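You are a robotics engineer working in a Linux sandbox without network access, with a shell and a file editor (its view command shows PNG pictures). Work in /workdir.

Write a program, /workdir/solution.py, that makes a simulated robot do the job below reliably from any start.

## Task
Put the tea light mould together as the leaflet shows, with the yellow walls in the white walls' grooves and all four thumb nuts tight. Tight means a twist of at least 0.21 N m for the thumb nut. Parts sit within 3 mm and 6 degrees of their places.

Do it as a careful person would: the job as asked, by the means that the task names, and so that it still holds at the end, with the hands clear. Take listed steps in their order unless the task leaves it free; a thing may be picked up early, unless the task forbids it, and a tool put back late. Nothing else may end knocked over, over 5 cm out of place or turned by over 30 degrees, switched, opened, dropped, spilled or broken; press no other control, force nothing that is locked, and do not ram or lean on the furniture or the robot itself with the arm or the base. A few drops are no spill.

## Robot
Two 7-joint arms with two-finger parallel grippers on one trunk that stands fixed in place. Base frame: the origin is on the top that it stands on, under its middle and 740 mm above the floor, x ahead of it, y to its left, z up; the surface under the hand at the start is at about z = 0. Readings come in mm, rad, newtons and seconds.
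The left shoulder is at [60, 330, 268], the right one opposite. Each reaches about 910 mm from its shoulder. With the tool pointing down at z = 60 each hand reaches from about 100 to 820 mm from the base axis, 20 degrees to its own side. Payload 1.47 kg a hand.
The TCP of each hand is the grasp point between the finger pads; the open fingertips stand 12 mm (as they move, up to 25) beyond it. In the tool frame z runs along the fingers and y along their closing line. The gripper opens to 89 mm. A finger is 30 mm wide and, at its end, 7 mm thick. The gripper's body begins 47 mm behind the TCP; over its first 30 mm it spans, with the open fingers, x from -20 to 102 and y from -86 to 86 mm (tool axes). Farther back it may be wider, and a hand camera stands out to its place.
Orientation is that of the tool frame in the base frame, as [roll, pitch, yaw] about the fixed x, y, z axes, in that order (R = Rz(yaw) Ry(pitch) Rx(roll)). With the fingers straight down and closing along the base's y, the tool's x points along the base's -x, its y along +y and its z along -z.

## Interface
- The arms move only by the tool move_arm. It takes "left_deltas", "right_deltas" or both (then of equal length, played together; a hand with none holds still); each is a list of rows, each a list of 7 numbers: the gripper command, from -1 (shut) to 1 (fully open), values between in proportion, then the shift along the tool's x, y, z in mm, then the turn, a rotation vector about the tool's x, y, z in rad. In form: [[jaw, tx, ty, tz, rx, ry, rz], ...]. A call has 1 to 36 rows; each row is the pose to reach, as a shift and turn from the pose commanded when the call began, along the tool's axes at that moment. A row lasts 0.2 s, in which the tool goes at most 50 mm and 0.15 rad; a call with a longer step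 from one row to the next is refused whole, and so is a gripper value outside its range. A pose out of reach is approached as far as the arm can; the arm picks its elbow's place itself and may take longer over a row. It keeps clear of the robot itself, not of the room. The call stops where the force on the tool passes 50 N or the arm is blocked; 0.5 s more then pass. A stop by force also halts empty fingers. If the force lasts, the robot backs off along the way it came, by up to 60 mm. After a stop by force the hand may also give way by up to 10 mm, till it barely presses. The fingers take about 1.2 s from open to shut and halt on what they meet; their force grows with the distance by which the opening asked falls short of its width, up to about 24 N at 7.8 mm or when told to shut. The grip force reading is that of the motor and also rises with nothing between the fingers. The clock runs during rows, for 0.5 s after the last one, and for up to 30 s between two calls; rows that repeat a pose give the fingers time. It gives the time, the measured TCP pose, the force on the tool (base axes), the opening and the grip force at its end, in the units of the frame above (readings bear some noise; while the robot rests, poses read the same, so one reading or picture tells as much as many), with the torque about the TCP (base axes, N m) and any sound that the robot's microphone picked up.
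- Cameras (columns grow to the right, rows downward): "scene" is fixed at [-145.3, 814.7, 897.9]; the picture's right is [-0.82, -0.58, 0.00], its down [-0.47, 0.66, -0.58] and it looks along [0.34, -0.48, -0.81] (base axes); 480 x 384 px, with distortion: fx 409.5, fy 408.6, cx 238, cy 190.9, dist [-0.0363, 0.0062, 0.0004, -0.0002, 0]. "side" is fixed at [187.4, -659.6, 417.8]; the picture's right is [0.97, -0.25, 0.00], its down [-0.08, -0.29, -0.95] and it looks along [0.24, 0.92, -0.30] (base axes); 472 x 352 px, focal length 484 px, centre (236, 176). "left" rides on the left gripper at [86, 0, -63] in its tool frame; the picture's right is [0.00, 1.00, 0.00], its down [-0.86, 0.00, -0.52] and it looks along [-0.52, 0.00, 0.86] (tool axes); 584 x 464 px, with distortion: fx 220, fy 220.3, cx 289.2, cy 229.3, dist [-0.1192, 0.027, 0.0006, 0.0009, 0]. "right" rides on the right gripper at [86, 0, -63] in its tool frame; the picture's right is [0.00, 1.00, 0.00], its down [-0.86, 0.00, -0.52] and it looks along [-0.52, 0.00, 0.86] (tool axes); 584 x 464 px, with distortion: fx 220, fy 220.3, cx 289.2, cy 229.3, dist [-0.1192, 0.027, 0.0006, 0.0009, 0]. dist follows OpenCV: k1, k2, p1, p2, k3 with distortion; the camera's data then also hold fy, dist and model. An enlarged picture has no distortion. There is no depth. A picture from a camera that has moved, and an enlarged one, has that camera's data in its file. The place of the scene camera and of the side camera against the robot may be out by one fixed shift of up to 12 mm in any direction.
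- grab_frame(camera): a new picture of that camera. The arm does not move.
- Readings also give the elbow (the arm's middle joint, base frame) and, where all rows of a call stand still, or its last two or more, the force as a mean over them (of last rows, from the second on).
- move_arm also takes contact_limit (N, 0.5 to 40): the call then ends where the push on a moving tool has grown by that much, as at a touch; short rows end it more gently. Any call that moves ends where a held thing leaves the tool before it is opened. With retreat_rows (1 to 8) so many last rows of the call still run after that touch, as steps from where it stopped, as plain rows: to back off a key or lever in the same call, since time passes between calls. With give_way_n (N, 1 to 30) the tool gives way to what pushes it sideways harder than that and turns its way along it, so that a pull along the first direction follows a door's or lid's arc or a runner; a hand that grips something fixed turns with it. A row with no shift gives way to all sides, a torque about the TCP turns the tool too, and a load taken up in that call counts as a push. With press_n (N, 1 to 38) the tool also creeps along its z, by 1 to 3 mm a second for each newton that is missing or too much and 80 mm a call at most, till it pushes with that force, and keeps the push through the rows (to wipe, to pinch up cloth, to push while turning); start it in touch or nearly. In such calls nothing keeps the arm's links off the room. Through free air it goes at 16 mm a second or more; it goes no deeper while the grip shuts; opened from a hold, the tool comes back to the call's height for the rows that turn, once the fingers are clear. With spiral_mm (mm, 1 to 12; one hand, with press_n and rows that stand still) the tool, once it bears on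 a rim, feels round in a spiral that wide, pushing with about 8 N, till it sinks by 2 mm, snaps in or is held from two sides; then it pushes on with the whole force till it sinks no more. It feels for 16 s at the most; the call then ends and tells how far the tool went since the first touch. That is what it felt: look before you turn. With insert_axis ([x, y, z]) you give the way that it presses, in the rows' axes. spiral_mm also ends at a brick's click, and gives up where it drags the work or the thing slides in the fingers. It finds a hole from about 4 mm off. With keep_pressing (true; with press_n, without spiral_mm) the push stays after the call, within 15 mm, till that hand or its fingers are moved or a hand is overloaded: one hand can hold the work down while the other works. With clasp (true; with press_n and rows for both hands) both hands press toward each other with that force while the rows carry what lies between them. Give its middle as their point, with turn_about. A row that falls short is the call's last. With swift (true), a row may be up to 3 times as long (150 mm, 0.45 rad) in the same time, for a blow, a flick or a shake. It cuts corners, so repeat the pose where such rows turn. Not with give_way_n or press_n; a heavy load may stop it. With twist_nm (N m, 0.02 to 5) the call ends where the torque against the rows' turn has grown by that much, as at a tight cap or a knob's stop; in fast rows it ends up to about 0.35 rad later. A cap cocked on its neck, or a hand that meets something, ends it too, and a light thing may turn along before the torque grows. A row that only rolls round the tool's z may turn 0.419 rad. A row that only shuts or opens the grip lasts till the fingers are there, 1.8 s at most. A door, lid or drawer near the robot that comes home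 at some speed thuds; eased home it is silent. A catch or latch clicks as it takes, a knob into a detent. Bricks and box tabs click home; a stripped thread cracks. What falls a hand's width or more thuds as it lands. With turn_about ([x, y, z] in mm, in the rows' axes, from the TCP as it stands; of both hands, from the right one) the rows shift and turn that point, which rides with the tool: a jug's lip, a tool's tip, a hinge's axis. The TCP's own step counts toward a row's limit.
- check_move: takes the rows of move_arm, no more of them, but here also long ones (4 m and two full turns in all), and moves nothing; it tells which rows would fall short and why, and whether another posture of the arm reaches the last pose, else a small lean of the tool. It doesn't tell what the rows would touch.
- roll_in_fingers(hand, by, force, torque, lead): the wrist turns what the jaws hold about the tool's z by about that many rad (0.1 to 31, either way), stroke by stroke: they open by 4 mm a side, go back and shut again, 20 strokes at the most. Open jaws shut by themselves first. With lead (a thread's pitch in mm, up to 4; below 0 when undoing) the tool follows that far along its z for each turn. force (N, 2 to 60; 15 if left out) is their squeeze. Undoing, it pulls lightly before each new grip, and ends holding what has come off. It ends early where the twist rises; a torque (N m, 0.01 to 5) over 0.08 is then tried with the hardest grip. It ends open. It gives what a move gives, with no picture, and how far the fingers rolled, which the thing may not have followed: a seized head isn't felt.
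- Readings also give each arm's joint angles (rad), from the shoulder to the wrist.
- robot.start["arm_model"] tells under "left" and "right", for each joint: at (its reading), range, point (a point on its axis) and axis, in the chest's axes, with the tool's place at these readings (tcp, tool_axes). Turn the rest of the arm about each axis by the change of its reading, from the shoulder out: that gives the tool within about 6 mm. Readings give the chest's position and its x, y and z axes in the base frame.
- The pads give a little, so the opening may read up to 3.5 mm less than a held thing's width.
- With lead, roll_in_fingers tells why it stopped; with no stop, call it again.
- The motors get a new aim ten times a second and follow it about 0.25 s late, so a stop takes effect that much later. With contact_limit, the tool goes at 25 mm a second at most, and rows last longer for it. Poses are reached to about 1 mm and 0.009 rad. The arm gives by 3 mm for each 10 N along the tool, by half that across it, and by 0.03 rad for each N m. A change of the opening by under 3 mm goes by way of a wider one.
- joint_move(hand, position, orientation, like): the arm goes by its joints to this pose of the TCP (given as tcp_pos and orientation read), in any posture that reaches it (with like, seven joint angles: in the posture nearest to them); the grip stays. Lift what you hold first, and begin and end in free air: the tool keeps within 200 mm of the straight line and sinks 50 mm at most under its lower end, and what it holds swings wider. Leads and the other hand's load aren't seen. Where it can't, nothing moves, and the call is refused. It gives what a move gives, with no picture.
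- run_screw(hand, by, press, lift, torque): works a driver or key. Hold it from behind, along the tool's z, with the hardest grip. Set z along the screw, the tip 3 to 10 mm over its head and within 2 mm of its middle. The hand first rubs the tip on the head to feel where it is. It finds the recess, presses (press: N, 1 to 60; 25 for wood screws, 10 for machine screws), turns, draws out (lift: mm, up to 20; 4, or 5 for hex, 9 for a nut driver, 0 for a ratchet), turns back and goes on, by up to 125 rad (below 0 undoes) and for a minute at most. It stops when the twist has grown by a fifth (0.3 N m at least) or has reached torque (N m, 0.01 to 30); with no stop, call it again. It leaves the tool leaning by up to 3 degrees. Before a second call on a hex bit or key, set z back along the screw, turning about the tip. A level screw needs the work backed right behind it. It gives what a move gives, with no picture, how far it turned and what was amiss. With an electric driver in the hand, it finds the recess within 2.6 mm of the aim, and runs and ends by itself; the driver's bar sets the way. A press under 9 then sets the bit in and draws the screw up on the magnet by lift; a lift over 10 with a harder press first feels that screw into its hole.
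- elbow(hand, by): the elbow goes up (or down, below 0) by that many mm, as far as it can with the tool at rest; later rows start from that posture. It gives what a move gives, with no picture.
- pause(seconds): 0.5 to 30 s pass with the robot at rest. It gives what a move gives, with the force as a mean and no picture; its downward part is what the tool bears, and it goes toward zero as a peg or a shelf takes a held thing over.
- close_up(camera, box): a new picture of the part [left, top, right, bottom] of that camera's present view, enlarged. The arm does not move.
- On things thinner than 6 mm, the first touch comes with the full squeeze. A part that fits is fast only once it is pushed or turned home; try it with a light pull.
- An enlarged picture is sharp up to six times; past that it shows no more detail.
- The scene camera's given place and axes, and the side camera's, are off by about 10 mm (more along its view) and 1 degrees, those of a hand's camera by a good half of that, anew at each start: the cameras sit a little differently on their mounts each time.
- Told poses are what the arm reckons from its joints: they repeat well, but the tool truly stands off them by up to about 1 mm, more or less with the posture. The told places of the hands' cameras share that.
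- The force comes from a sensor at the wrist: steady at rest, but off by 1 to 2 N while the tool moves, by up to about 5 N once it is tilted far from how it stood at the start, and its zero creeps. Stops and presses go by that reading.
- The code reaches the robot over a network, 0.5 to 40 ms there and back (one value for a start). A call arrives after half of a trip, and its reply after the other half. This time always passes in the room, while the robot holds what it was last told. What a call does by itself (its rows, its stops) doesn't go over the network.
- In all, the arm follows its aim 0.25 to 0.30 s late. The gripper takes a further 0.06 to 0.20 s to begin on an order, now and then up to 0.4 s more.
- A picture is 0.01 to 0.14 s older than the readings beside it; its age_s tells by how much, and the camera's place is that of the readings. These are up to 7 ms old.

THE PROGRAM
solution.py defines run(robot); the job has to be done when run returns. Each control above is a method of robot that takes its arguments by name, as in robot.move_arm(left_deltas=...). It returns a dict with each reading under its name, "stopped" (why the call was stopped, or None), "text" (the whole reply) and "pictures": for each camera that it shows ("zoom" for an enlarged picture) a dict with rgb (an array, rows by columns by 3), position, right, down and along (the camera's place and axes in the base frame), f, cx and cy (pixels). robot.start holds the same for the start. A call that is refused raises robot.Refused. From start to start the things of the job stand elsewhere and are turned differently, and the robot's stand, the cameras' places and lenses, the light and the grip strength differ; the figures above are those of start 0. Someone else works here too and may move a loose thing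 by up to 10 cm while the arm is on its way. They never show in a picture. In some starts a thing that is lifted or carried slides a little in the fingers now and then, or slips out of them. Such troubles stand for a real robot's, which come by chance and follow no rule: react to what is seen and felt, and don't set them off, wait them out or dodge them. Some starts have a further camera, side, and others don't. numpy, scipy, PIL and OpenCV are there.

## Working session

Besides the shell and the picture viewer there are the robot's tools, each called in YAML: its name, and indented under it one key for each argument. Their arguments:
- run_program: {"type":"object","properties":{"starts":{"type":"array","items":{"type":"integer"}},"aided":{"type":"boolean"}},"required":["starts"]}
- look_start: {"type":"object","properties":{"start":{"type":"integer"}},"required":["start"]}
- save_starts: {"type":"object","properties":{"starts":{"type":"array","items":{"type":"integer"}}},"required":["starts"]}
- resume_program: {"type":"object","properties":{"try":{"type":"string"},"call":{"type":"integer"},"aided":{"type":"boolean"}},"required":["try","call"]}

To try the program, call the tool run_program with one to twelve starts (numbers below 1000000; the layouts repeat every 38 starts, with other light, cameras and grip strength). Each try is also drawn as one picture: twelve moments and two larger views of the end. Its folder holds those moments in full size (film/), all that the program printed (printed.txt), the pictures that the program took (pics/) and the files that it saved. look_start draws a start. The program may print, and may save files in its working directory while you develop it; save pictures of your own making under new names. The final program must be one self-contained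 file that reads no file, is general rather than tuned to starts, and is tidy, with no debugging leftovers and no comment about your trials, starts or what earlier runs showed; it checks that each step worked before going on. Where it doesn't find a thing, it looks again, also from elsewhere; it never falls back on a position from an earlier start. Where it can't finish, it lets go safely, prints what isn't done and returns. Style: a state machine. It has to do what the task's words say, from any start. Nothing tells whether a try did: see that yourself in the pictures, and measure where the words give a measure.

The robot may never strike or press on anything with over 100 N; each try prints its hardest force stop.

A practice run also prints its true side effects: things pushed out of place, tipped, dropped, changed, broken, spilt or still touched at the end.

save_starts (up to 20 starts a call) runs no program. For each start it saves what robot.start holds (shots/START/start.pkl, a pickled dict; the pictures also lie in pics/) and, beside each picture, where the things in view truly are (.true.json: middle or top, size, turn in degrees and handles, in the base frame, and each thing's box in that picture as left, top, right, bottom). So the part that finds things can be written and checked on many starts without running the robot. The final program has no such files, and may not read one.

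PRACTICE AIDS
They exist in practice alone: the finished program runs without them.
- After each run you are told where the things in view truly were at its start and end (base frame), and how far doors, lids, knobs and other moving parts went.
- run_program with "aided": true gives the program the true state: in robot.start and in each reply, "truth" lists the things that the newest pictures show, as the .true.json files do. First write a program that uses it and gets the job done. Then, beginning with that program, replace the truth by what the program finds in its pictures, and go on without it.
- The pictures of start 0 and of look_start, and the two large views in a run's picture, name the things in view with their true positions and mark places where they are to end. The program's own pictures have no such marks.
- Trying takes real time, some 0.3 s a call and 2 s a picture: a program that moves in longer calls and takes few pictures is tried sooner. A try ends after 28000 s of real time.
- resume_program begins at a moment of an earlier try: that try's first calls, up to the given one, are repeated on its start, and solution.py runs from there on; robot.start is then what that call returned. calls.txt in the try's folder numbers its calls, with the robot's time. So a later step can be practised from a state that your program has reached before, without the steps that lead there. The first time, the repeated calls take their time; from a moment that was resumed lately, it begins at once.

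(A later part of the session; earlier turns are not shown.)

```bash
cd /workdir && cat src/d_world.py
```

```text
# ----------------------------------------------------------------------------
# What is where
# ----------------------------------------------------------------------------

TABLE_AREA = ((-80, -860), (760, 900))
LYING = (4, 4, 0.4, 0.002, 0.002, 0.04)
IN_SEAT = (1.5, 1.5, 1.5, 0.02, 0.02, 0.02)


class Floor:
    """Where the table's top is known to be, with nothing large and unknown standing on it."""

    CELL = 6.0

    def __init__(self):
        self.bare = False
        self.margins = None

    def add(self, views, things, covers):
        """Takes in what the views show; `covers` are the known things that are sure to stand on the table."""
        for view in views:
            top = TopMap([view], 0.0, NOT_TABLE, things, TABLE_AREA, self.CELL)
            self.bare = self.bare | (top.seen & (top.fill < 0.3))
        known = cv2.morphologyEx(self.bare.astype(np.uint8), cv2.MORPH_OPEN, np.ones((3, 3)))
        for shape, pose in covers:
            outline = (apply(pose, shape.corners)[:, :2] - TABLE_AREA[0]) / self.CELL
            cv2.fillConvexPoly(known, cv2.convexHull(np.rint(outline).astype(np.int32)), 1)
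        known = np.pad(known, 10)
        known = cv2.morphologyEx(known, cv2.MORPH_CLOSE, cv2.getStructuringElement(cv2.MORPH_ELLIPSE, (17, 17)))
        inside, outside = (cv2.distanceTransform(mask, cv2.DIST_L2, 5) for mask in (known, 1 - known))
        self.margins = self.CELL * (inside - outside)[10:-10, 10:-10]

    def margin(self, points):
        """How far inside the known part of the table each point is (negative outside)."""
        return sample(self.margins, (np.array(points)[None, :, :2] - TABLE_AREA[0]) / self.CELL)[0]


class Part:
    def __init__(self, kind, pose):
        self.kind, self.pose = kind, pose
        self.seat = None        # index into kind.seats, once it is on the mould
        self.on_plate = None    # its pose in the plate's frame there
        self.tight = False      # of a nut
        self.doubted = False    # whether it may have left its seat

    @property
    def upright(self):
        return self.pose[2, 2] > 0.999

    def lay(self, pose):
        """Sets the pose; a wall or bar is the same either way up."""
        self.pose = pose if self.kind.round or pose[2, 2] > 0 else pose @ turned(Y_AXIS, math.pi)


class World:
    def __init__(self, hands):
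        self.robot_parts = [(TRUNK, np.eye(4))] + [(ARM_BASE, shift(*h.shoulder[:2])) for h in hands]
        self.scenery = []
        self.rest = []
        self.floor = Floor()
        self.plate = None
        self.parts = []
        self.tumbled = set()    # the kinds of which a part may have come to lie any way up
        self.phantoms = []      # (kind, pose) of finds that a closer look did not bear out

    def things(self, *without):
        """Every known shape with its pose, but for the given parts or PLATE."""
        things = self.robot_parts + self.scenery + self.rest
        if self.plate is not None and PLATE not in without:
            things.append((PLATE, self.plate))
        return things + [(p.kind.shape, p.pose) for p in self.parts if p not in without]

    def clearance(self, movers, without=(), enough=20.0):
        things = self.things(*without)
        return min(separation(*mover, *thing, enough) for mover in movers for thing in things)

    def arm_clearance(self, balls, without=(), enough=20.0):
        """The clearance of an arm's links from the table and all on it; the robot itself minds the other arm."""
        room = min(enough + LINK_RADIUS, balls[:, 2].min())
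        for shape, pose in self.things(*without):
            near = np.linalg.norm(balls - apply(pose, shape.ball[0]), axis=1).min() < shape.ball[1] + room
            if near and shape is not ARM_BASE:
                room = min(room, shape.depth(pose, balls).min())
        return room - LINK_RADIUS

    def loose(self, kind=None):
        return [p for p in self.parts if p.seat is None and kind in (None, p.kind)]

    def seated(self, kind=None):
        return [p for p in self.parts if p.seat is not None and kind in (None, p.kind)]

    def open_seats(self, kind):
        taken = [p.seat for p in self.seated(kind)]
        return [i for i in range(len(kind.seats)) if i not in taken]

    def due(self):
        """The kind of part that the leaflet's next step is about, or None when all is done."""
        for kind in LEAFLET_ORDER:
            if self.open_seats(kind) or kind is NUT and not all(nut.tight for nut in self.seated(NUT)):
                return kind
        return None

    def missing(self, kind):
        return len(kind.seats) - sum(p.kind is kind for p in self.parts)

    def forget(self, part):
        if part in self.parts:
            self.parts.remove(part)

    def lies_on_mould(self, part):
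        points = apply(inverse(self.plate) @ part.pose, part.kind.shape.skin)
        return (np.abs(points[:, :2]) < (120, 62)).all(axis=1).any()

    def nearest_views(self, views, pose, count=2):
        views = [v for v in views if v.sees(pose[None, :3, 3] + UP * 60, []).all()] or views
        return sorted(views, key=lambda v: gap(v.camera, pose))[:count]

    # --- the plate and the scenery ---

    def move_plate(self, pose):
        self.plate = pose
        for part in self.seated():
            part.pose = pose @ part.on_plate

    def on_plate(self, pose):
        """The seated parts with the poses that they have if the plate has this one."""
        return [(part.kind.shape, pose @ part.on_plate) for part in self.seated()]

    def mould(self):
        """The plate with all that is seated on it, as one shape."""
        shape = Shape().add(PLATE, np.eye(4))
        for part in self.seated():
            shape.add(part.kind.shape, part.on_plate)
        return shape

    def track_plate(self, views, pose, reach, height_spread=0.7):
        """Moves the plate to where the views show it, within reach of the pose.

        Returns False if they show that it is not there, and None if too little of it is in sight.
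        """
        things, starts = self.things(PLATE, *self.seated()), [on_table(pose)]
        spread = (reach / 2.5, reach / 2.5, height_spread, 0.001, 0.001, reach / 350)
        if reach > 4:
            starts.append(fit_pose(views, self.mould(), starts[0], spread, reach, things, only=COLOURED).pose)
        fine = np.minimum(spread, (1, 1, 0.7, 0.001, 0.001, 0.004))
        fit = max((fit_pose(views, PLATE, start, fine, 2.5, things + self.on_plate(start)) for start in starts),
                  key=lambda fit: fit.score)
        if fit.count < 25:
            return None
        if fit.support >= 0.6:
            self.move_plate(fit.pose)
        return fit.support >= 0.6

    def calibrate(self, hand, views):
        """Fits the camera's place on the hand, and the plate, to views of it from all round."""
        mount, plate = hand.mount, on_table(self.plate)
        things = self.things(PLATE, *self.seated())
        for reach, spread, shape, only in ((24, 1.0, self.mould(), COLOURED), (6, 0.7, self.mould(), COLOURED),
                                           (2, 0.5, PLATE, None)):
            fit = Fit(views, shape, lambda x, view: (view.tool @ mount @ nudge(x[:6]), plate @ nudge(x[6:])),
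                      spread * np.array([5, 5, 10, 0.008, 0.008, 0.008, 5, 5, 0.1, 0.001, 0.001, 0.02]),
                      reach, things + self.on_plate(plate) * (shape is PLATE), only)
            mount, plate = mount @ nudge(fit.parameters[:6]), plate @ nudge(fit.parameters[6:])
        if fit.support >= 0.75:
            hand.mount, hand.calibrated = mount, True
            self.move_plate(plate)
        return hand.calibrated

    def find_plate(self, views):
        if self.plate is not None and self.track_plate(self.nearest_views(views, self.plate, 4), self.plate, 8):
            return True
        things = self.robot_parts + self.scenery
        pattern = Pattern.of_outline(rectangle(232, 112), BLUE, MAT_TOP)
        poses = TopMap(views, MAT_TOP, BLUE, things, TABLE_AREA, 3.0).matches(pattern, 3, 40)
        if self.seated(LONG_WALL):
            pattern = Pattern.of_outline(LONG_WALL.outline, PALE, WALL_TOP)
            walls = TopMap(views, WALL_TOP, PALE, things, TABLE_AREA).matches(pattern, 6, (60, 12))
            poses += [wall @ shift(y=side * STUD_Y) for wall in walls for side in (1, -1)]
        for pose in poses:
            if self.plate is not None and abs(wrap(yaw_of(pose) - yaw_of(self.plate))) > math.pi / 2:
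                pose = pose @ turned(UP, math.pi)
            if self.track_plate(self.nearest_views(views, pose, 1), pose, 10, 8.0):
                self.move_plate(on_table(self.plate))
                return True
        return False

    def find_scenery(self, views):
        """The standing leaflets and the clock face, which the hands have to keep clear of."""
        self.scenery = []
        foot = np.linspace(-200, 200, 15)
        ends = [(x, y) for x in (-6, 0, 6, 12) for y in (-226, 226)]
        leaflet = Pattern(PALE, 0.0, [(8, y) for y in foot], [(-8, y) for y in foot] + ends,
                          [(0, y) for y in foot], [(-1, 0)] * len(foot), np.arange(-24, 25) * 0.02)
        clock = Pattern.of_outline(polygon(110, 32), NOT_TABLE, 52.0)
        area = (TABLE_AREA[0], (660, TABLE_AREA[1][1]))
        for shape, pattern, count, spacing in 2 * [(LEAFLET, leaflet, 8, (12, 25))] + [(CLOCK, clock, 3, 30)]:
            top = TopMap(views, pattern.height, pattern.tint, self.things(), area, 3.0)
            fits = [fit_pose(self.nearest_views(views, pose), shape, pose, (6, 12, 1, 0.003, 0.003, 0.015), 20,
                             self.things()) for pose in top.matches(pattern, count, spacing)]
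            fits = [fit for fit in fits if fit.support > 0.7 and fit.score > 0.45 and fit.count > 20
                    and all(separation(shape, fit.pose, *thing, 1.0) > 0 for thing in self.scenery)]
            if fits:
                self.scenery.append((shape, on_table(max(fits, key=lambda fit: fit.merit).pose)))

    def note_floor(self, views):
        covers = [thing for thing in self.things() if thing[0] is not LEAFLET]
        self.floor.add(views, self.things(), covers)

    def note_rest(self):
        bars = [p for p in self.loose(BAR) if p.pose[2, 3] > REST_TOP]
        if not self.rest and len(bars) == 2 and gap(bars[0].pose, bars[1].pose) < 100:
            along = bars[1].pose[:2, 3] - bars[0].pose[:2, 3]
            self.rest = [(BAR_REST, upright(*(bars[0].pose[:2, 3] + along / 2), 0, math.atan2(along[0], -along[1])))]

    # --- the parts ---

    def fit_part(self, views, kind, pose, reach, part=None, free=False):
        """The fit of a part near the pose, or None where the pictures do not bear it out.

        Unless it is free, the part keeps its height and tilt.
        """
        things = self.things(part)
        for may_flip in (kind in self.tumbled or not kind.round, False):
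            if free:
                fit = fit_pose(views, kind.shape, pose, 4 * np.r_[1, 1, 1, turn_per_mm(kind)], reach, things, pose)
            else:
                fit = fit_pose(views, kind.shape, pose, LYING, reach, things)
                fit.pose = upright(*fit.pose[:2, 3], pose[2, 3], fit.parameters[5]) @ frame(pose[:3, :3])
            if not (may_flip and fit.support > 0.4 and lies_flipped(views, kind, fit.pose, things)):
                break
            pose = fit.pose @ kind.flip
            if not free:
                pose = raised(pose, kind.shape.bottom(fit.pose) - kind.shape.bottom(pose))
        share, _ = tint_share(views, kind, fit.pose, things)
        return fit if fit.support >= 0.6 and fit.count >= 14 and share >= 0.45 else None

    def standing_fits(self, views, kind, area):
        """Fits of parts that stand the right way up on the table or the rest."""
        fits = []
        for level in (REST_TOP, 0.0) if kind is BAR else (0.0,):
            pattern = Pattern.of_outline(kind.outline, kind.tint, level + kind.height)
            top = TopMap(views, pattern.height, kind.tint, self.things(), area)
            for pose in top.matches(pattern, self.missing(kind) + 4, (kind.length * 0.6, kind.width * 0.6)):
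                fits.append(self.fit_part(self.nearest_views(views, pose), kind,
                                          raised(pose, level + kind.height / 2), 6))
        return [fit for fit in fits if fit]

    def fallen_fits(self, views, kind, spot, hints):
        """Fits of parts that lie in any way; one that is all but level is made so."""
        fits = []
        for pose in hints + TintedSpace(views, kind.tint, self.things(), spot).matches(kind, 8):
            fit = self.fit_part(views, kind, pose, 6, free=True)
            level = fit and self.fit_part(views, kind, levelled(kind, fit.pose), 3)
            if level and level.score > 0.93 * fit.score:
                level.merit, fit = max(level.merit, 1.05 * fit.merit), level
            fits.append(fit)
        return [fit for fit in fits if fit and (kind.shape.bottom(fit.pose) < 4
                                                or self.clearance([(kind.shape, fit.pose)]) < 4)]

    def credible(self, kind, fit):
        """Whether a fit is good, and in a place where a part can be."""
        refuted = sum(k is kind and gap(pose, fit.pose) < 8 for k, pose in self.phantoms) > 1
        body = Shape().block(*np.outer(kind.size, (-0.33, 0.33)))
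        return (fit.support > 0.7 and fit.score > 0.44 and not refuted and kind.shape.bottom(fit.pose) > -3.5
                and self.floor.margin([fit.pose[:3, 3]])[0] > -20 and self.clearance([(body, fit.pose)], [PLATE]) > -1)

    def adopt(self, kind, fits):
        """Takes the best of the fits for the missing parts of that kind."""
        for fit in sorted(fits, key=lambda f: -f.merit):
            if self.missing(kind) and self.credible(kind, fit):
                self.parts.append(Part(kind, fit.pose))
                self.parts[-1].lay(fit.pose)
                self.note_seat(self.parts[-1])

    def note_seat(self, part):
        """Counts a part as seated if it lies in an open seat, or a nut if it is on a stud."""
        kind = part.kind
        for seat in self.open_seats(kind):
            for turn in kind.turns:
                place = kind.seats[seat] @ turned(UP, turn)
                off = inverse(self.plate @ place) @ part.pose
                on_stud = kind is NUT and np.linalg.norm(off[:2, 3]) < 3 and -3 < off[2, 3] < 10 and off[2, 2] > 0.96
                if on_stud or np.linalg.norm(off[:3, 3]) < 2.4 and np.linalg.norm(turn_of(off)) < 0.06 + 0.14 * kind.round:
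                    part.seat, part.on_plate = seat, raised(place, off[2, 3] * on_stud)
                    part.pose = self.plate @ part.on_plate
                    return

    def confirm(self, views, part):
        """True if the views show the part, False if they show that it is not so, else None."""
        things = self.things(part)
        share, sight = tint_share(views, part.kind, part.pose, things)
        if sight < 0.4:
            return None
        if part.seat is not None:
            fit = fit_pose(views, part.kind.shape, part.pose, IN_SEAT, 4, things)
            return bool(share > 0.4 and fit.support > 0.55 and np.linalg.norm(fit.parameters[:3]) < 2.8)
        fit = self.fit_part(views, part.kind, part.pose, 9, part)
        if fit:
            part.lay(fit.pose)
            return True
        return False if sight > 0.9 or share < 0.4 else None

    def find_missing(self, views, spot):
        for kind in filter(self.missing, LEAFLET_ORDER):
            fits = self.standing_fits(views, kind, (spot[:2, 3] - 260, spot[:2, 3] + 260))
            if kind in self.tumbled:
                seats = [self.plate @ kind.seats[seat] for seat in self.open_seats(kind)]
                hints = [fit.pose for fit in fits] + [seat for seat in seats if gap(seat, spot) < 260]
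                fits = self.fallen_fits(views, kind, spot, hints)
            self.adopt(kind, fits)

    def take_in(self, views, spot):
        """Brings the surroundings of a spot up to date; returns the places of parts that were gone."""
        self.note_floor(views)
        self.find_missing(views, spot)
        exposed = [p for p in self.parts if (p.seat is None or p.doubted) and gap(p.pose, spot) < 190]
        gone = [part for part in exposed if self.confirm(views, part) is False]
        for part in exposed:
            part.doubted = False
        for part in gone:
            self.forget(part)
            if self.tumbled or part.seat is not None:
                self.tumbled.add(part.kind)
        if gone:
            self.find_missing(views, spot)
        for part in gone:       # one that is nowhere else, while its tint shows in its seat, is still there
            if (self.missing(part.kind) and part.seat in self.open_seats(part.kind)
                    and tint_share(views, part.kind, part.pose, self.things())[0] > 0.5):
                self.parts.append(part)
        return [part.pose for part in gone]


def levelled(kind, pose):
    """The nearest pose in which the part rests on a face (or its side), on the table if it is close to it."""
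    up = pose[2, :3]
    axis = np.abs(up).argmax()
    own_up = unit(up * (1, 1, 0)) if kind.round and axis < 2 else np.eye(3)[axis] * np.sign(up[axis])
    pose = tilted(pose, pose[:3, :3] @ own_up, UP)
    bottom = kind.shape.bottom(pose)
    return raised(pose, -bottom) if abs(bottom) < 4 else pose
```

```bash
cd /workdir && cat src/e_hand.py src/f_plan.py
```

```text
# ----------------------------------------------------------------------------
# An arm with its gripper and camera
# ----------------------------------------------------------------------------

FINGERS_DOWN = frame(np.diag([1.0, -1.0, -1.0]))
ROW_SHIFT, ROW_TURN, MAX_ROWS = 46.0, 0.138, 36
UPPER_ARM, FOREARM, ELBOW_OFFSET, WRIST_OFFSET, WRIST_BACK = 297.7, 351.2, 77.5, 76.0, 247.0
LINK_RADIUS = 56.0
STROKE, LEAST_ROLL = 2.62, -2.77    # how far the wrist rolls at a time to turn a nut, and where it stops


def tool_pose(x, y, z, yaw, lean=0.0):
    """Fingers down with the camera toward `yaw`; a positive lean swings them toward the camera."""
    return upright(x, y, z, yaw) @ FINGERS_DOWN @ nudge((0, 0, 0, 0, lean, 0))


def heading(tool):
    """The yaw of a tool pose, taken from its closing line."""
    return math.atan2(tool[0, 1], -tool[1, 1])


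def slant(tool):
    """The sine of the angle between the fingers and the vertical."""
    return math.hypot(*tool[:2, 2])


def between(a, b, part):
    step = inverse(a) @ b
    return a @ nudge(np.r_[step[:3, 3], turn_of(step)] * part)


def eased(count):
    """Fractions of a way for about that many rows, with half steps at both ends."""
    steps = np.r_[0.5, np.ones(count - 1), 0.5] if count > 1 else np.ones(1)
    return np.cumsum(steps) / steps.sum()


def link_balls(elbow, wrist, hinge):
    """The middles of balls that cover the forearm and the wrist."""
    return np.vstack([np.linspace(wrist, elbow, 5)[1:], wrist + 48 * hinge, wrist - 48 * hinge])


class Hand:
    def __init__(self, robot, name):
        self.robot, self.name = robot, name
        model, picture = robot.start["arm_model"][name], robot.start["pictures"][name]
        self.model, self.chest = model, shift(*robot.start["chest position"])
        self.shoulder = apply(self.chest, model["point"][0])
        self.side = math.copysign(1, self.shoulder[1])
        self.roll_sign = -math.copysign(1, np.dot(model["axis"][6], np.array(model["tool_axes"])[:, 2]))
        self.read(robot.start)
        self.aim = self.tool
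        self.came_by = []       # the ends of the last way travelled, the later first
        self.jaw = 2 * self.opening / FULL_OPENING - 1
        self.lens = Lens(picture)
        self.told_mount = inverse(self.tool) @ camera_pose(picture)
        self.mount, self.calibrated = self.told_mount, False
        self.table_colour = table_colour(picture["rgb"])

    def read(self, reply):
        turn = Rotation.from_euler("xyz", reply[self.name + "_orientation"]).as_matrix()
        self.tool = frame(turn, reply[self.name + "_tcp_pos"])
        self.opening = reply[self.name + "_width"]
        self.force = np.array(reply[self.name + "_force"])
        self.elbow = np.array(reply[self.name + "_elbow"])
        self.joints = reply[self.name + "_joint angles"]

    def set_opening(self, opening):
        """Sets the opening that the next rows ask for."""
        self.jaw = float(np.clip(2 * opening / FULL_OPENING - 1, -1, 1))

    # --- reach ---

    def bearing(self, tool):
        return math.atan2(tool[1, 3] - self.shoulder[1], tool[0, 3] - self.shoulder[0])

    def roll(self, tool):
        """The tool's yaw against the arm's bearing: about the angle of the last joint."""
        return wrap(heading(tool) - self.bearing(tool))

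    def present_roll(self):
        joint = self.roll_sign * self.joints[6]
        return joint + wrap(self.roll(self.aim) - joint)

    def stretch_strain(self, tool):
        """0 where the wrist is easy to place, more near the arm's limits, infinite beyond them."""
        points = apply(tool, [(0, 0, -WRIST_BACK), (0, 0, 0), self.mount[:3, 3]]) - self.shoulder
        along = points[0] @ tool[:3, 2]
        stretch = math.hypot(math.sqrt(points[0] @ points[0] - along ** 2) - WRIST_OFFSET, along)
        to_own_base = np.hypot(*points[1:, :2].T).min()
        to_other_arm = (np.hypot(points[:, 0], points[:, 1] + 2 * self.shoulder[1]) + (0, 0, 70)).min()
        too_near = to_own_base < 85 + 35 * slant(tool) ** 2 or to_other_arm < 150
        if too_near or not 100 < stretch < 643 or abs(self.bearing(tool)) > 2.6:
            return math.inf
        return (max(0, 160 - stretch) / 8 + max(0, stretch - 560) / 12 + max(0, 150 - to_own_base) / 6
                + max(0, 230 - to_other_arm) / 20 + max(0, 180 - to_other_arm) / 4)

    def strain(self, tool):
        roll = abs(self.roll(tool))
        return self.stretch_strain(tool) + (max(0, roll - 2.5) * 6 if roll < 3.0 else math.inf)

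    def highest_elbow(self, wrist):
        span = np.linalg.norm(wrist - self.shoulder)
        way = (wrist - self.shoulder) / span
        along = min(max((span ** 2 + UPPER_ARM ** 2 - FOREARM ** 2) / (2 * span), -UPPER_ARM), UPPER_ARM)
        return self.shoulder + along * way + math.sqrt(UPPER_ARM ** 2 - along ** 2) * square_to(way, UP)

    def links(self, tool):
        """Where the forearm and the wrist are expected at a tool pose, with the elbow up."""
        axis = tool[:3, 2]
        wrist = bend = tool[:3, 3] - WRIST_BACK * axis
        for _ in range(2):
            elbow = self.highest_elbow(wrist)
            back = unit(elbow - wrist + ELBOW_OFFSET * square_to(unit(elbow - wrist), elbow - self.shoulder))
            wrist = bend + WRIST_OFFSET * square_to(axis, back)
        balls = link_balls(elbow, wrist, square_to(axis, cross(axis, back)))
        side = unit(cross(UP, bend - self.shoulder))
        if abs(axis @ side) < 0.45 and cross(back, axis) @ side > -0.3:     # the wrist may bend backward here
            balls = np.vstack([balls, link_balls(elbow, bend - WRIST_OFFSET * square_to(axis, UP), side)])
        return balls

    def present_joints(self):
        """A point on each joint's axis, and the axis."""
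        pose, points, axes = self.chest, [], []
        for point, axis, change in zip(self.model["point"], self.model["axis"],
                                       np.subtract(self.joints, self.model["at"])):
            points.append(apply(pose, point))
            axes.append(pose[:3, :3] @ axis)
            pose = pose @ shift(*point) @ turned(np.array(axis), change) @ inverse(shift(*point))
        return points, axes

    def present_links(self):
        points, axes = self.present_joints()
        return link_balls(points[3], points[4], axes[5])

    def sweep(self, start, start_roll, goal, lift=0.0, round_shoulder=False):
        """Poses from start to goal that turn the tool the way round that the last joint allows."""
        ends = [start, goal]
        leans = [upright(0, 0, 0, -heading(t)) @ frame(t[:3, :3]) for t in ends]
        radii = [np.linalg.norm(t[:2, 3] - self.shoulder[:2]) for t in ends]

        def pose_at(part):
            mix = np.array([1 - part, part])
            place = shift(*mix @ [t[:3, 3] for t in ends])
            if round_shoulder:
                bearing = mix @ [self.bearing(t) for t in ends]
                place[:2, 3] = self.shoulder[:2] + mix @ radii * np.array([math.cos(bearing), math.sin(bearing)])
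            place[2, 3] += lift * min(1.0, 4 * part, 4 * (1 - part))
            yaw = self.bearing(place) + mix @ (start_roll, self.roll(goal))
            return place @ upright(0, 0, 0, yaw) @ between(*leans, part)

        parts = np.linspace(0, 1, 41)
        fine = [pose_at(part) for part in parts]
        steps = [inverse(a) @ b for a, b in zip(fine, fine[1:])]
        rows = np.r_[0, np.cumsum([max(np.linalg.norm(s[:3, 3]) / ROW_SHIFT, np.linalg.norm(turn_of(s)) / ROW_TURN,
                                       1e-6) for s in steps])]
        return [pose_at(np.interp(part * rows[-1], rows, parts)) for part in eased(math.ceil(rows[-1]))]

    def rows(self, poses, start=None):
        rows, back, turn = [], inverse(self.aim if start is None else start), np.zeros(3)
        for pose in poses:
            step = back @ pose
            options = [turn_of(step) + k * 2 * math.pi * unit(turn_of(step)) for k in (0, -1, 1)]
            turn = min(options, key=lambda option: np.linalg.norm(option - turn))
            rows.append([self.jaw, *map(float, step[:3, 3]), *map(float, turn)])
        return rows

    def can_follow(self, poses):
        try:
            reply = self.robot.check_move(**{self.name + "_deltas": self.rows(poses)})
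        except self.robot.Refused:
            return False
        return "fall short" not in reply["text"]

    # --- motion ---

    def follow(self, poses, **options):
        """Goes through the poses; returns why the robot stopped, or None."""
        for first in range(0, len(poses), MAX_ROWS):
            leg = poses[first:first + MAX_ROWS]
            reply = self.robot.move_arm(**{self.name + "_deltas": self.rows(leg)}, **options)
            self.update(reply, leg[-1])
            if reply["stopped"]:
                return reply["stopped"]
        return None

    def update(self, reply, asked=None):
        """Keeps `aim`, the pose that the robot was last commanded, in step with the readings."""
        self.read(reply)
        unloaded = self.tool
        if np.linalg.norm(self.force) > 5:
            unloaded = self.tool @ shift(*-(self.force @ self.tool[:3, :3]) * (0.15, 0.15, 0.3))
        miss = None if asked is None or reply["stopped"] else inverse(asked) @ unloaded
        if miss is not None and np.linalg.norm(miss[:3, 3]) < 2.5 and np.linalg.norm(turn_of(miss)) < 0.02:
            self.aim = between(asked, unloaded, 0.25)
        else:
            self.aim = unloaded

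    def line(self, goal, step=ROW_SHIFT, hold=0, **options):
        way = inverse(self.aim) @ goal
        count = math.ceil(max(np.linalg.norm(way[:3, 3]) / step, np.linalg.norm(turn_of(way)) / ROW_TURN, 1e-6))
        return self.follow([between(self.aim, goal, part) for part in eased(count)] + [goal] * hold, **options)

    def raise_elbow(self, tolerance):
        lack = self.highest_elbow(self.present_joints()[0][4])[2] - self.elbow[2]
        if lack > tolerance:
            self.update(self.robot.elbow(hand=self.name, by=float(lack)), self.aim)

    def grip(self, opening):
        self.set_opening(opening)
        self.follow([self.aim])

    def press(self, force, **options):
        """Pushes straight down with that force; returns why the robot stopped, or None."""
        reply = self.robot.move_arm(**{self.name + "_deltas": self.rows([self.aim] * 4)}, press_n=force,
                                    insert_axis=(-UP @ self.aim[:3, :3]).tolist(), **options)
        self.update(reply)
        return reply["stopped"]

    def screw(self, by, torque, lead, calls=5):
        """Rolls what is between the fingers until something stops it; returns the angle and the reason."""
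        rolled, start = 0.0, self.aim
        for _ in range(calls):
            reply = self.robot.roll_in_fingers(hand=self.name, by=by, torque=torque, lead=lead)
            self.update(reply)
            self.set_opening(self.opening)
            rolled += reply["fingers rolled"]
            stopped = reply["stopped"] or self.turn_to(start)
            if stopped:
                break
        return rolled, stopped

    def turn_to(self, attitude):
        """Turns the tool on the spot, the way round that the last joint allows."""
        goal = frame(attitude[:3, :3], self.aim[:3, 3])
        return self.follow(self.sweep(self.aim, self.present_roll(), goal) + [goal])

    def pause(self, seconds=0.5):
        self.update(self.robot.pause(seconds=seconds), self.aim)

    # --- pictures ---

    def picture(self):
        return View(self.robot.grab_frame(camera=self.name)["pictures"][self.name], self)

    def close_up(self, shape, pose, margin):
        """An enlarged picture of the place where the shape is expected."""
        points = apply(inverse(self.tool @ self.mount) @ pose, shape.skin)
        points = points[self.lens.shows(points)]
        if not len(points):
            return self.picture()
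        pixels = self.lens.pixels(points)
        pad = margin * self.lens.focal[0] / np.median(points[:, 2])
        low, high = pixels.min(axis=0) - pad, pixels.max(axis=0) + pad
        half = np.maximum((high - low) / 2, self.lens.size / 12)
        box = np.r_[np.maximum((low + high) / 2 - half, 0), np.minimum((low + high) / 2 + half, self.lens.size)]
        return View(self.robot.close_up(camera=self.name, box=box.tolist())["pictures"]["zoom"], self)


# ----------------------------------------------------------------------------
# Planning: which hand, which hold, which seat, and by which way
# ----------------------------------------------------------------------------

CARRY_HEIGHT = 105.0        # of a carried part's underside: over the studs and nuts
HOVER = 95.0                # how far back from a hold the hand looks before it goes in
LEANS = (0.0, 0.25, -0.25, 0.5, -0.5, 0.75)
LEAN_RANGE = (-0.56, 1.6)   # farther back, the camera would meet the table
TWELFTHS = np.arange(24) * math.pi / 12
PAD_CORNERS = np.array([(x, 0, z) for x in (-15, 15) for z in (0, -36)])
PAD = np.array([(x, 0, z) for x in np.arange(-14.25, 15, 1.5) for z in np.arange(-0.75, -36, -1.5)])
PAD_CELL = 1.5 ** 2


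class Hold:
    """A way to hold a part: the tool's pose in the part's frame, and the width between the fingers."""

    def __init__(self, tool, width, price):
        self.tool, self.width, self.price = tool, width, price

    @property
    def fingertips(self):
        return self.tool @ shift(z=fingertip(self.width))


@functools.lru_cache(maxsize=None)
def seating_holds(kind):
    """The holds from which a part can go to its seat, the plainest first."""
    offsets = (0.0, 30.0, -30.0) if kind is LONG_WALL else (0.0,)
    sides = (0.0, math.pi) if kind is LONG_WALL else (0.0,)
    holds = []
    for lean, offset, side in itertools.product(LEANS[:1] if kind is NUT else LEANS, offsets, sides):
        height = kind.tip_height - kind.height / 2 + 8.0 * abs(math.sin(lean))
        tool = tool_pose(offset, 0, height, 0.0, lean) @ shift(7.0 * np.sign(lean), 0, -fingertip(kind.width))
        holds.append(Hold(turned(UP, side) @ tool, kind.width, 7 * abs(lean) ** 0.5 + abs(offset) / 8))
    return sorted(holds, key=lambda hold: hold.price)


def stand_offs(tool):
    """The poses from which a tool pose is approached: a slanting hand first stops higher up."""
    hover = tool @ shift(z=-HOVER)
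    return [raised(hover, 80 * slant(tool)), hover] if slant(tool) > 0.55 else [hover]


def slant_price(tool):
    """What the attitude of a tool pose counts against a hold; infinite if it is out of the question."""
    lean, side = math.atan2(tool[2, 0], -tool[2, 2]), abs(tool[2, 1])
    return 2 * lean ** 2 + 12 * side if LEAN_RANGE[0] < lean < LEAN_RANGE[1] and side < 0.6 else math.inf


def stance(kind, up):
    """The pose of a part that rests on the table with that direction of its own upward."""
    pose = tilted(np.eye(4), np.array(up), UP)
    return raised(pose, -kind.shape.bottom(pose))


@functools.lru_cache(maxsize=None)
< truncated lines 319-332 >
...n(pose, levelled(kind, pose)) > 0.3
    bases = [turned(UP, turn) for turn in (TWELFTHS if kind.round else TWELFTHS[::6])]
    bases += [turned(X_AXIS, turn) for turn in (math.pi / 2, -math.pi / 2)]
    for basis, axis, sign in itertools.product(bases, (0, 2), (1, -1)):
        closing, up = basis[:3, 1], sign * basis[:3, axis]
        width, along = kind.size[np.abs(closing).argmax()], unit(np.cross(closing, lying_up))
        if width > FULL_OPENING - 8 or kind.regrips(up) > kind.regrips(lying_up) + askew:
            continue
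        set_down = stance(kind, up)
        for angle in np.arange(48) * math.pi / 24:
            attitude = basis @ turned(Y_AXIS, angle)
            price = slant_price(pose @ attitude) + slant_price(set_down @ attitude) + 25 * kind.regrips(up)
            for offset, lift in itertools.product(offsets, lifts) if price < math.inf else ():
                tips = shift(*offset * kind.length / 8 * along + lift * lying_up) @ attitude @ shift(z=10)
                for way, margin in ((lying_up, 1.4), (up, -0.5 if kind is NUT else 1.6)):
                    lack = (kind.shape.corners @ way).min() + margin - (apply(tips, PAD_CORNERS) @ way).min()
                    tips = shift(*max(lack, 0) * way) @ tips
                area = PAD_CELL * np.sum(kind.shape.depth(np.eye(4), apply(tips, PAD + (0, width / 2 - 0.6, 0))) < 0)
                if area > 25:
                    extra = 5 * kind.length / area + 1.5 * abs(offset) + lift / 6
                    holds.append((Hold(tips @ shift(z=-fingertip(width)), width, price + extra), up))
    return sorted(holds, key=lambda pair: pair[0].price)


class Station:
    """A tool pose at which a part is taken or left, with the opening of the fingers there."""

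    def __init__(self, tool, opening, cost, seat=None):
        self.tool, self.opening, self.cost, self.seat = tool, opening, cost, seat


class Plan:
    def __init__(self, hand, part, hold, pick, place, plate):
        self.hand, self.part, self.width, self.pick = hand, part, hold.width, pick
        self.on_part = inverse(part.pose) @ pick.tool       # the tool in the frame of the lying part
        self.in_hand = inverse(hold.tool)                   # the held part in the tool's frame
        self.cost = (hold.price + pick.cost + place.cost + gap(pick.tool, place.tool) / 1000
                     + 0.1 * abs(hand.roll(pick.tool) - hand.roll(place.tool)) + 3 * (not hand.calibrated))
        self.attempts = 0
        self.touched = False    # whether the fingers have come near the part
        self.aim_at(place, plate)

    def aim_at(self, place, plate):
        self.place = place
        self.target = inverse(plate) @ place.tool @ self.in_hand    # where the part goes, in the plate's frame

    @property
    def load(self):
        return self.part, self.in_hand

    def over(self, tool):
        """The tool pose raised so that the held part is at carrying height."""
        return raised(tool, max(CARRY_HEIGHT - self.part.kind.shape.bottom(tool @ self.in_hand), 0.0))


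class Planner:
    def __init__(self, world, hands):
        self.world, self.hands = world, hands
        self.spurned = []       # tool poses at which something went wrong

    # --- ways ---

    def room(self, hand, tool, opening, load=None, enough=16.0):
        """The clearances of the arm, and of the gripper with its load: (part, pose in the tool's frame)."""
        movers, held = [(gripper(round(opening)), tool)], []
        if load is not None:
            movers.append((load[0].kind.shape, tool @ load[1]))
            held.append(load[0])
        return np.array([self.world.arm_clearance(hand.links(tool), held, enough),
                         self.world.clearance(movers, held, enough)])

    def ways(self, hand, start, start_roll, goal, opening, load=None):
        """Lists of poses from start to goal that stay in reach and clear of everything known."""
        needed = np.minimum(*(self.room(hand, pose, opening, load) for pose in (start, goal))) - (6.0, 1.0)
        limit = max(hand.stretch_strain(start), hand.stretch_strain(goal)) + 3
        for lift, round_shoulder in itertools.product((0.0, 70.0, 170.0, 260.0), (False, True)):
            poses = hand.sweep(start, start_roll, goal, lift, round_shoulder)
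            halfway = [between(a, b, 0.5) for a, b in zip(poses, poses[1:])]
            if all(hand.stretch_strain(pose) <= limit and all(self.room(hand, pose, opening, load) >= needed)
                   for pose in poses + halfway):
                yield poses

    def lifting(self, plan, tool):
        """The poses by which a part is lifted: straight up, but first out from under the clock face."""
        start = tool
        movers = [(gripper(round(plan.width)), raised(tool, 35)), (plan.part.kind.shape, raised(tool @ plan.in_hand, 35))]
        if any(separation(*mover, *thing, 4.0) < 4 for mover in movers for thing in self.world.scenery):
            start = raised(tool, 3) @ shift(z=-50)
        return [start, plan.over(start)]

    def rehearse(self, plan):
        """The station of the plan that the arm cannot get to, or None if it can go through all of it."""
        hand, stops = plan.hand, stand_offs(plan.pick.tool)
        picking = thinned(hand.sweep(hand.aim, hand.present_roll(), stops[0], round_shoulder=True), 11)
        picking += stops[1:] + [plan.pick.tool]
        if not hand.can_follow(picking):
            return plan.pick
        if plan.part.seat is None:
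            lifted, over = self.lifting(plan, plan.pick.tool)[-1], plan.over(plan.place.tool)
            across = next(self.ways(hand, lifted, hand.roll(lifted), over, plan.width, plan.load), None)
            placing = [plan.place.tool, plan.place.tool @ shift(z=-HOVER)]
            if across is None or not hand.can_follow(picking + [lifted] + thinned(across, 16) + placing):
                return plan.place
        return None

    def viewpoints(self, hand, spot, roll):
        """A few tool poses at that roll from which the camera has a plate-sized spot in sight, the best first."""
        away = spot[:2, 3] - hand.shoulder[:2]
        bearing, distance = math.atan2(away[1], away[0]), np.linalg.norm(away)
        rim = apply(spot, ring(1.0, MAT_TOP, 12) * (125, 70, 1))
        aside, options = upright(0, 0, 0, bearing + roll)[:2, 1] * 55, []
        for back, lean, height in itertools.product((0, 60, -60, 130, -130, 220, -220), (0.0, 0.35, -0.35), (175, 300)):
            tool = tool_pose(*hand.shoulder[:2] + unit(away) * (distance - back) + aside, height, bearing + roll, lean)
            camera, fingers = tool @ hand.mount, gripper(round(hand.opening), False)
            seen = hand.lens.shows(apply(inverse(camera), rim), 15) & ~fingers.hides(tool, camera[:3, 3], rim, 3)
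            safe = height == 300 or self.world.floor.margin([tool[:3, 3], camera[:3, 3]]).min() > 0
            if safe and hand.strain(tool) < 4 and seen.mean() > 0.5 and all(self.room(hand, tool, hand.opening, None, 25) >= 24):
                options.append((hand.strain(tool) + abs(back) / 100 + 2 * abs(lean) + height / 25 - 6 * seen.mean(), tool))
        return [tool for _, tool in sorted(options, key=lambda option: option[0])[:3]]

    # --- stations ---

    def station(self, hand, part, tool, width, seat=None, placing=False):
        """The station at a tool pose, or None if the arm does not reach it or the gripper does not fit."""
        ways_out = [tool @ shift(z=-HOVER)] + [raised(tool, 70)] * placing
        stops = [tool] + ways_out + stand_offs(tool)[:-1]
        cost = max(map(hand.strain, stops)) + (0.15 + 0.8 * slant(tool) ** 4) * abs(hand.roll(tool))
        if cost == math.inf or gripper(round(width)).bottom(tool) < 0.5:
            return None
        cost += 4 * sum(gap(tool, bad) < 25 and angle_between(tool, bad) < 0.4 for bad in self.spurned)
        poses = stops + [between(tool, way_out, 0.3) for way_out in ways_out]
        stations = []
        for play, price in ((16, 0.0), (10, 1.0), (6, 3.0), (3.5, 8.0)):
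            opening = min(width + play, FULL_OPENING)
            room = self.world.clearance([(gripper(round(opening)), pose) for pose in poses], [part], 8.0)
            if room > 0.7:
                stations.append(Station(tool, opening, cost + price + (8.0 - room) ** 2 / 10, seat))
            if room > 5 or room < -7:
                break
        if not stations:
            return None
        station = min(stations, key=lambda s: s.cost)
        room = self.world.arm_clearance(np.vstack([hand.links(pose) for pose in stops[:2]]), [part], 40.0)
        station.cost += (40.0 - room) ** 2 / 250
        if part.kind is NUT and (seat is not None or part.seat is not None):
            station.cost += (15.0 - self.room_to_turn(hand, tool)) / 3
        return station if room > 5 else None

    def room_to_turn(self, hand, tool):
        """The gripper's clearance from the robot and the scenery while it tightens a nut from that pose."""
        first = min(0.0, hand.roll(tool) - STROKE - LEAST_ROLL)
        movers = [(gripper(42), tool @ turned(UP, first + turn)) for turn in np.linspace(0, STROKE, 6)]
        return self.world.clearance(movers, [PLATE, *self.world.parts], 15.0)

    def picks(self, hand, part, hold, turns):
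        tools = [part.pose @ turned(UP, turn) @ hold.tool for turn in turns]
        return [s for s in (self.station(hand, part, tool, hold.width) for tool in tools) if s]

    def seat_places(self, hand, part, hold):
        kind, stations = part.kind, []
        for seat, turn in itertools.product(self.world.open_seats(kind), kind.turns):
            tool = self.world.plate @ kind.seats[seat] @ turned(UP, turn) @ hold.tool
            stations.append(self.station(hand, part, tool, hold.width, seat, True))
        return [s for s in stations if s]

    def free_spots(self, part, count=6):
        """Open places on the table where the hands work well, with their price; the best, well apart."""
        grid = np.array(list(itertools.product(range(180, 520, 20), range(-260, 660, 20), [10.0])))
        room = np.min([shape.depth(pose, grid) for shape, pose in self.world.things(part)]
                      + [self.world.floor.margin(grid) - 20], axis=0)
        wanted = max(part.kind.length / 2 + 40, 110)
        prices = np.maximum(wanted - room, 0) / 12 + np.linalg.norm(grid - part.pose[:3, 3], axis=1) / 800
        for hand in self.hands:
            near_plate = gap(shift(*hand.shoulder), self.world.plate) < 500
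            prices += [min(hand.stretch_strain(tool_pose(x, y, 30, 0)), 1.0 + 3 * near_plate) for x, y, _ in grid]
        spots = []
        for i in np.argsort(prices):
            if room[i] > 30 and len(spots) < count and all(math.dist(grid[i, :2], s[1:]) > 70 for s in spots):
                spots.append((prices[i], *grid[i, :2]))
        return spots

    def table_places(self, hand, part, hold, up, spots, count=5):
        """The best stations that leave the part on the table with that direction of its own upward."""
        kind, resting = part.kind, stance(part.kind, up)
        resting = raised(resting, max(0.0, 1.6 - apply(resting @ hold.fingertips, PAD_CORNERS)[:, 2].min()))
        stations = []
        for (price, x, y), turn in itertools.product(spots, TWELFTHS[::2]):
            pose = upright(x, y, 0, turn) @ resting
            room = min(self.world.clearance([(kind.shape, pose)], [part], 35.0),
                       self.world.floor.margin(apply(pose, kind.shape.corners)).min() - 20)
            station = room > 10 and self.station(hand, part, pose @ hold.tool, hold.width, placing=True)
            if station:
                station.cost += price + (35 - room) / 8
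                stations.append(station)
        stations.sort(key=lambda s: s.cost)
        if kind.regrips(up):
            del stations[6 * count:]
            for station in stations:
                pose = station.tool @ inverse(hold.tool)
                onward = [self.station(each, part, pose @ other.tool, other.width)
                          for other in onward_holds(kind, tuple(up.round(6))) for each in self.hands]
                station.cost += min((s.cost for s in onward if s), default=20.0)
        return sorted(stations, key=lambda s: s.cost)[:count]

    # --- plans ---

    def combine(self, hand, part, hold, picks, places):
        return [Plan(hand, part, hold, pick, place, self.world.plate) for pick in picks for place in places]

    def direct_plans(self, part):
        """Plans that take an upright part straight to a seat."""
        plans = []
        for hold, hand in itertools.product(seating_holds(part.kind) if part.upright else (), self.hands):
            if len(plans) > 3 and hold.price + 3 * (not hand.calibrated) > min(plan.cost for plan in plans) + 1:
                continue
            picks = self.picks(hand, part, hold, part.kind.turns)
            plans += self.combine(hand, part, hold, picks, self.seat_places(hand, part, hold) if picks else [])
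        return plans

    def shunt_plans(self, part, variety=10):
        """Plans that set the part down on the table, in a better place or a better way up, to be gripped anew."""
        if part.kind.round and abs(part.pose[2, 2]) < 0.999:
            part.pose = part.pose @ turned(UP, math.atan2(part.pose[2, 1], part.pose[2, 0]))
        plans, spots = [], self.free_spots(part)
        for (hold, up), hand in itertools.product(turning_holds(part.kind, part.pose), self.hands):
            picks = self.picks(hand, part, hold, [0.0])
            if picks and separation(gripper(round(hold.width + 5)), hold.tool, part.kind.shape, np.eye(4), 2.0) > 0.5:
                plans += self.combine(hand, part, hold, picks, self.table_places(hand, part, hold, up, spots))
                if len(plans) > 5 * variety:
                    break
        return plans

    def tightening_plans(self, nut):
        hold = seating_holds(NUT)[0]
        return [Plan(hand, nut, hold, pick, pick, self.world.plate)
                for hand in self.hands for pick in self.picks(hand, nut, hold, NUT.turns)]

    def places_for_load(self, plan, to_seat):
        """Where the part that is in the hand can go, the best first."""
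        hand, part, hold = plan.hand, plan.part, Hold(inverse(plan.in_hand), plan.width, 0.0)
        places = self.seat_places(hand, part, hold) if to_seat else []
        spots = self.free_spots(part)
        ups = [sign * axis for axis in np.eye(3) for sign in (1, -1)]
        for up in sorted(ups, key=part.kind.regrips):
            if not places and slant_price(stance(part.kind, up) @ hold.tool) < math.inf:
                places = self.table_places(hand, part, hold, up, spots, 12)
        return sorted(places, key=lambda s: s.cost + 0.1 * abs(hand.roll(s.tool) - hand.present_roll()))


def thinned(poses, count):
    return [poses[int(i)] for i in np.linspace(len(poses) - 1, 0, min(count, len(poses)), endpoint=False)[::-1]]
```

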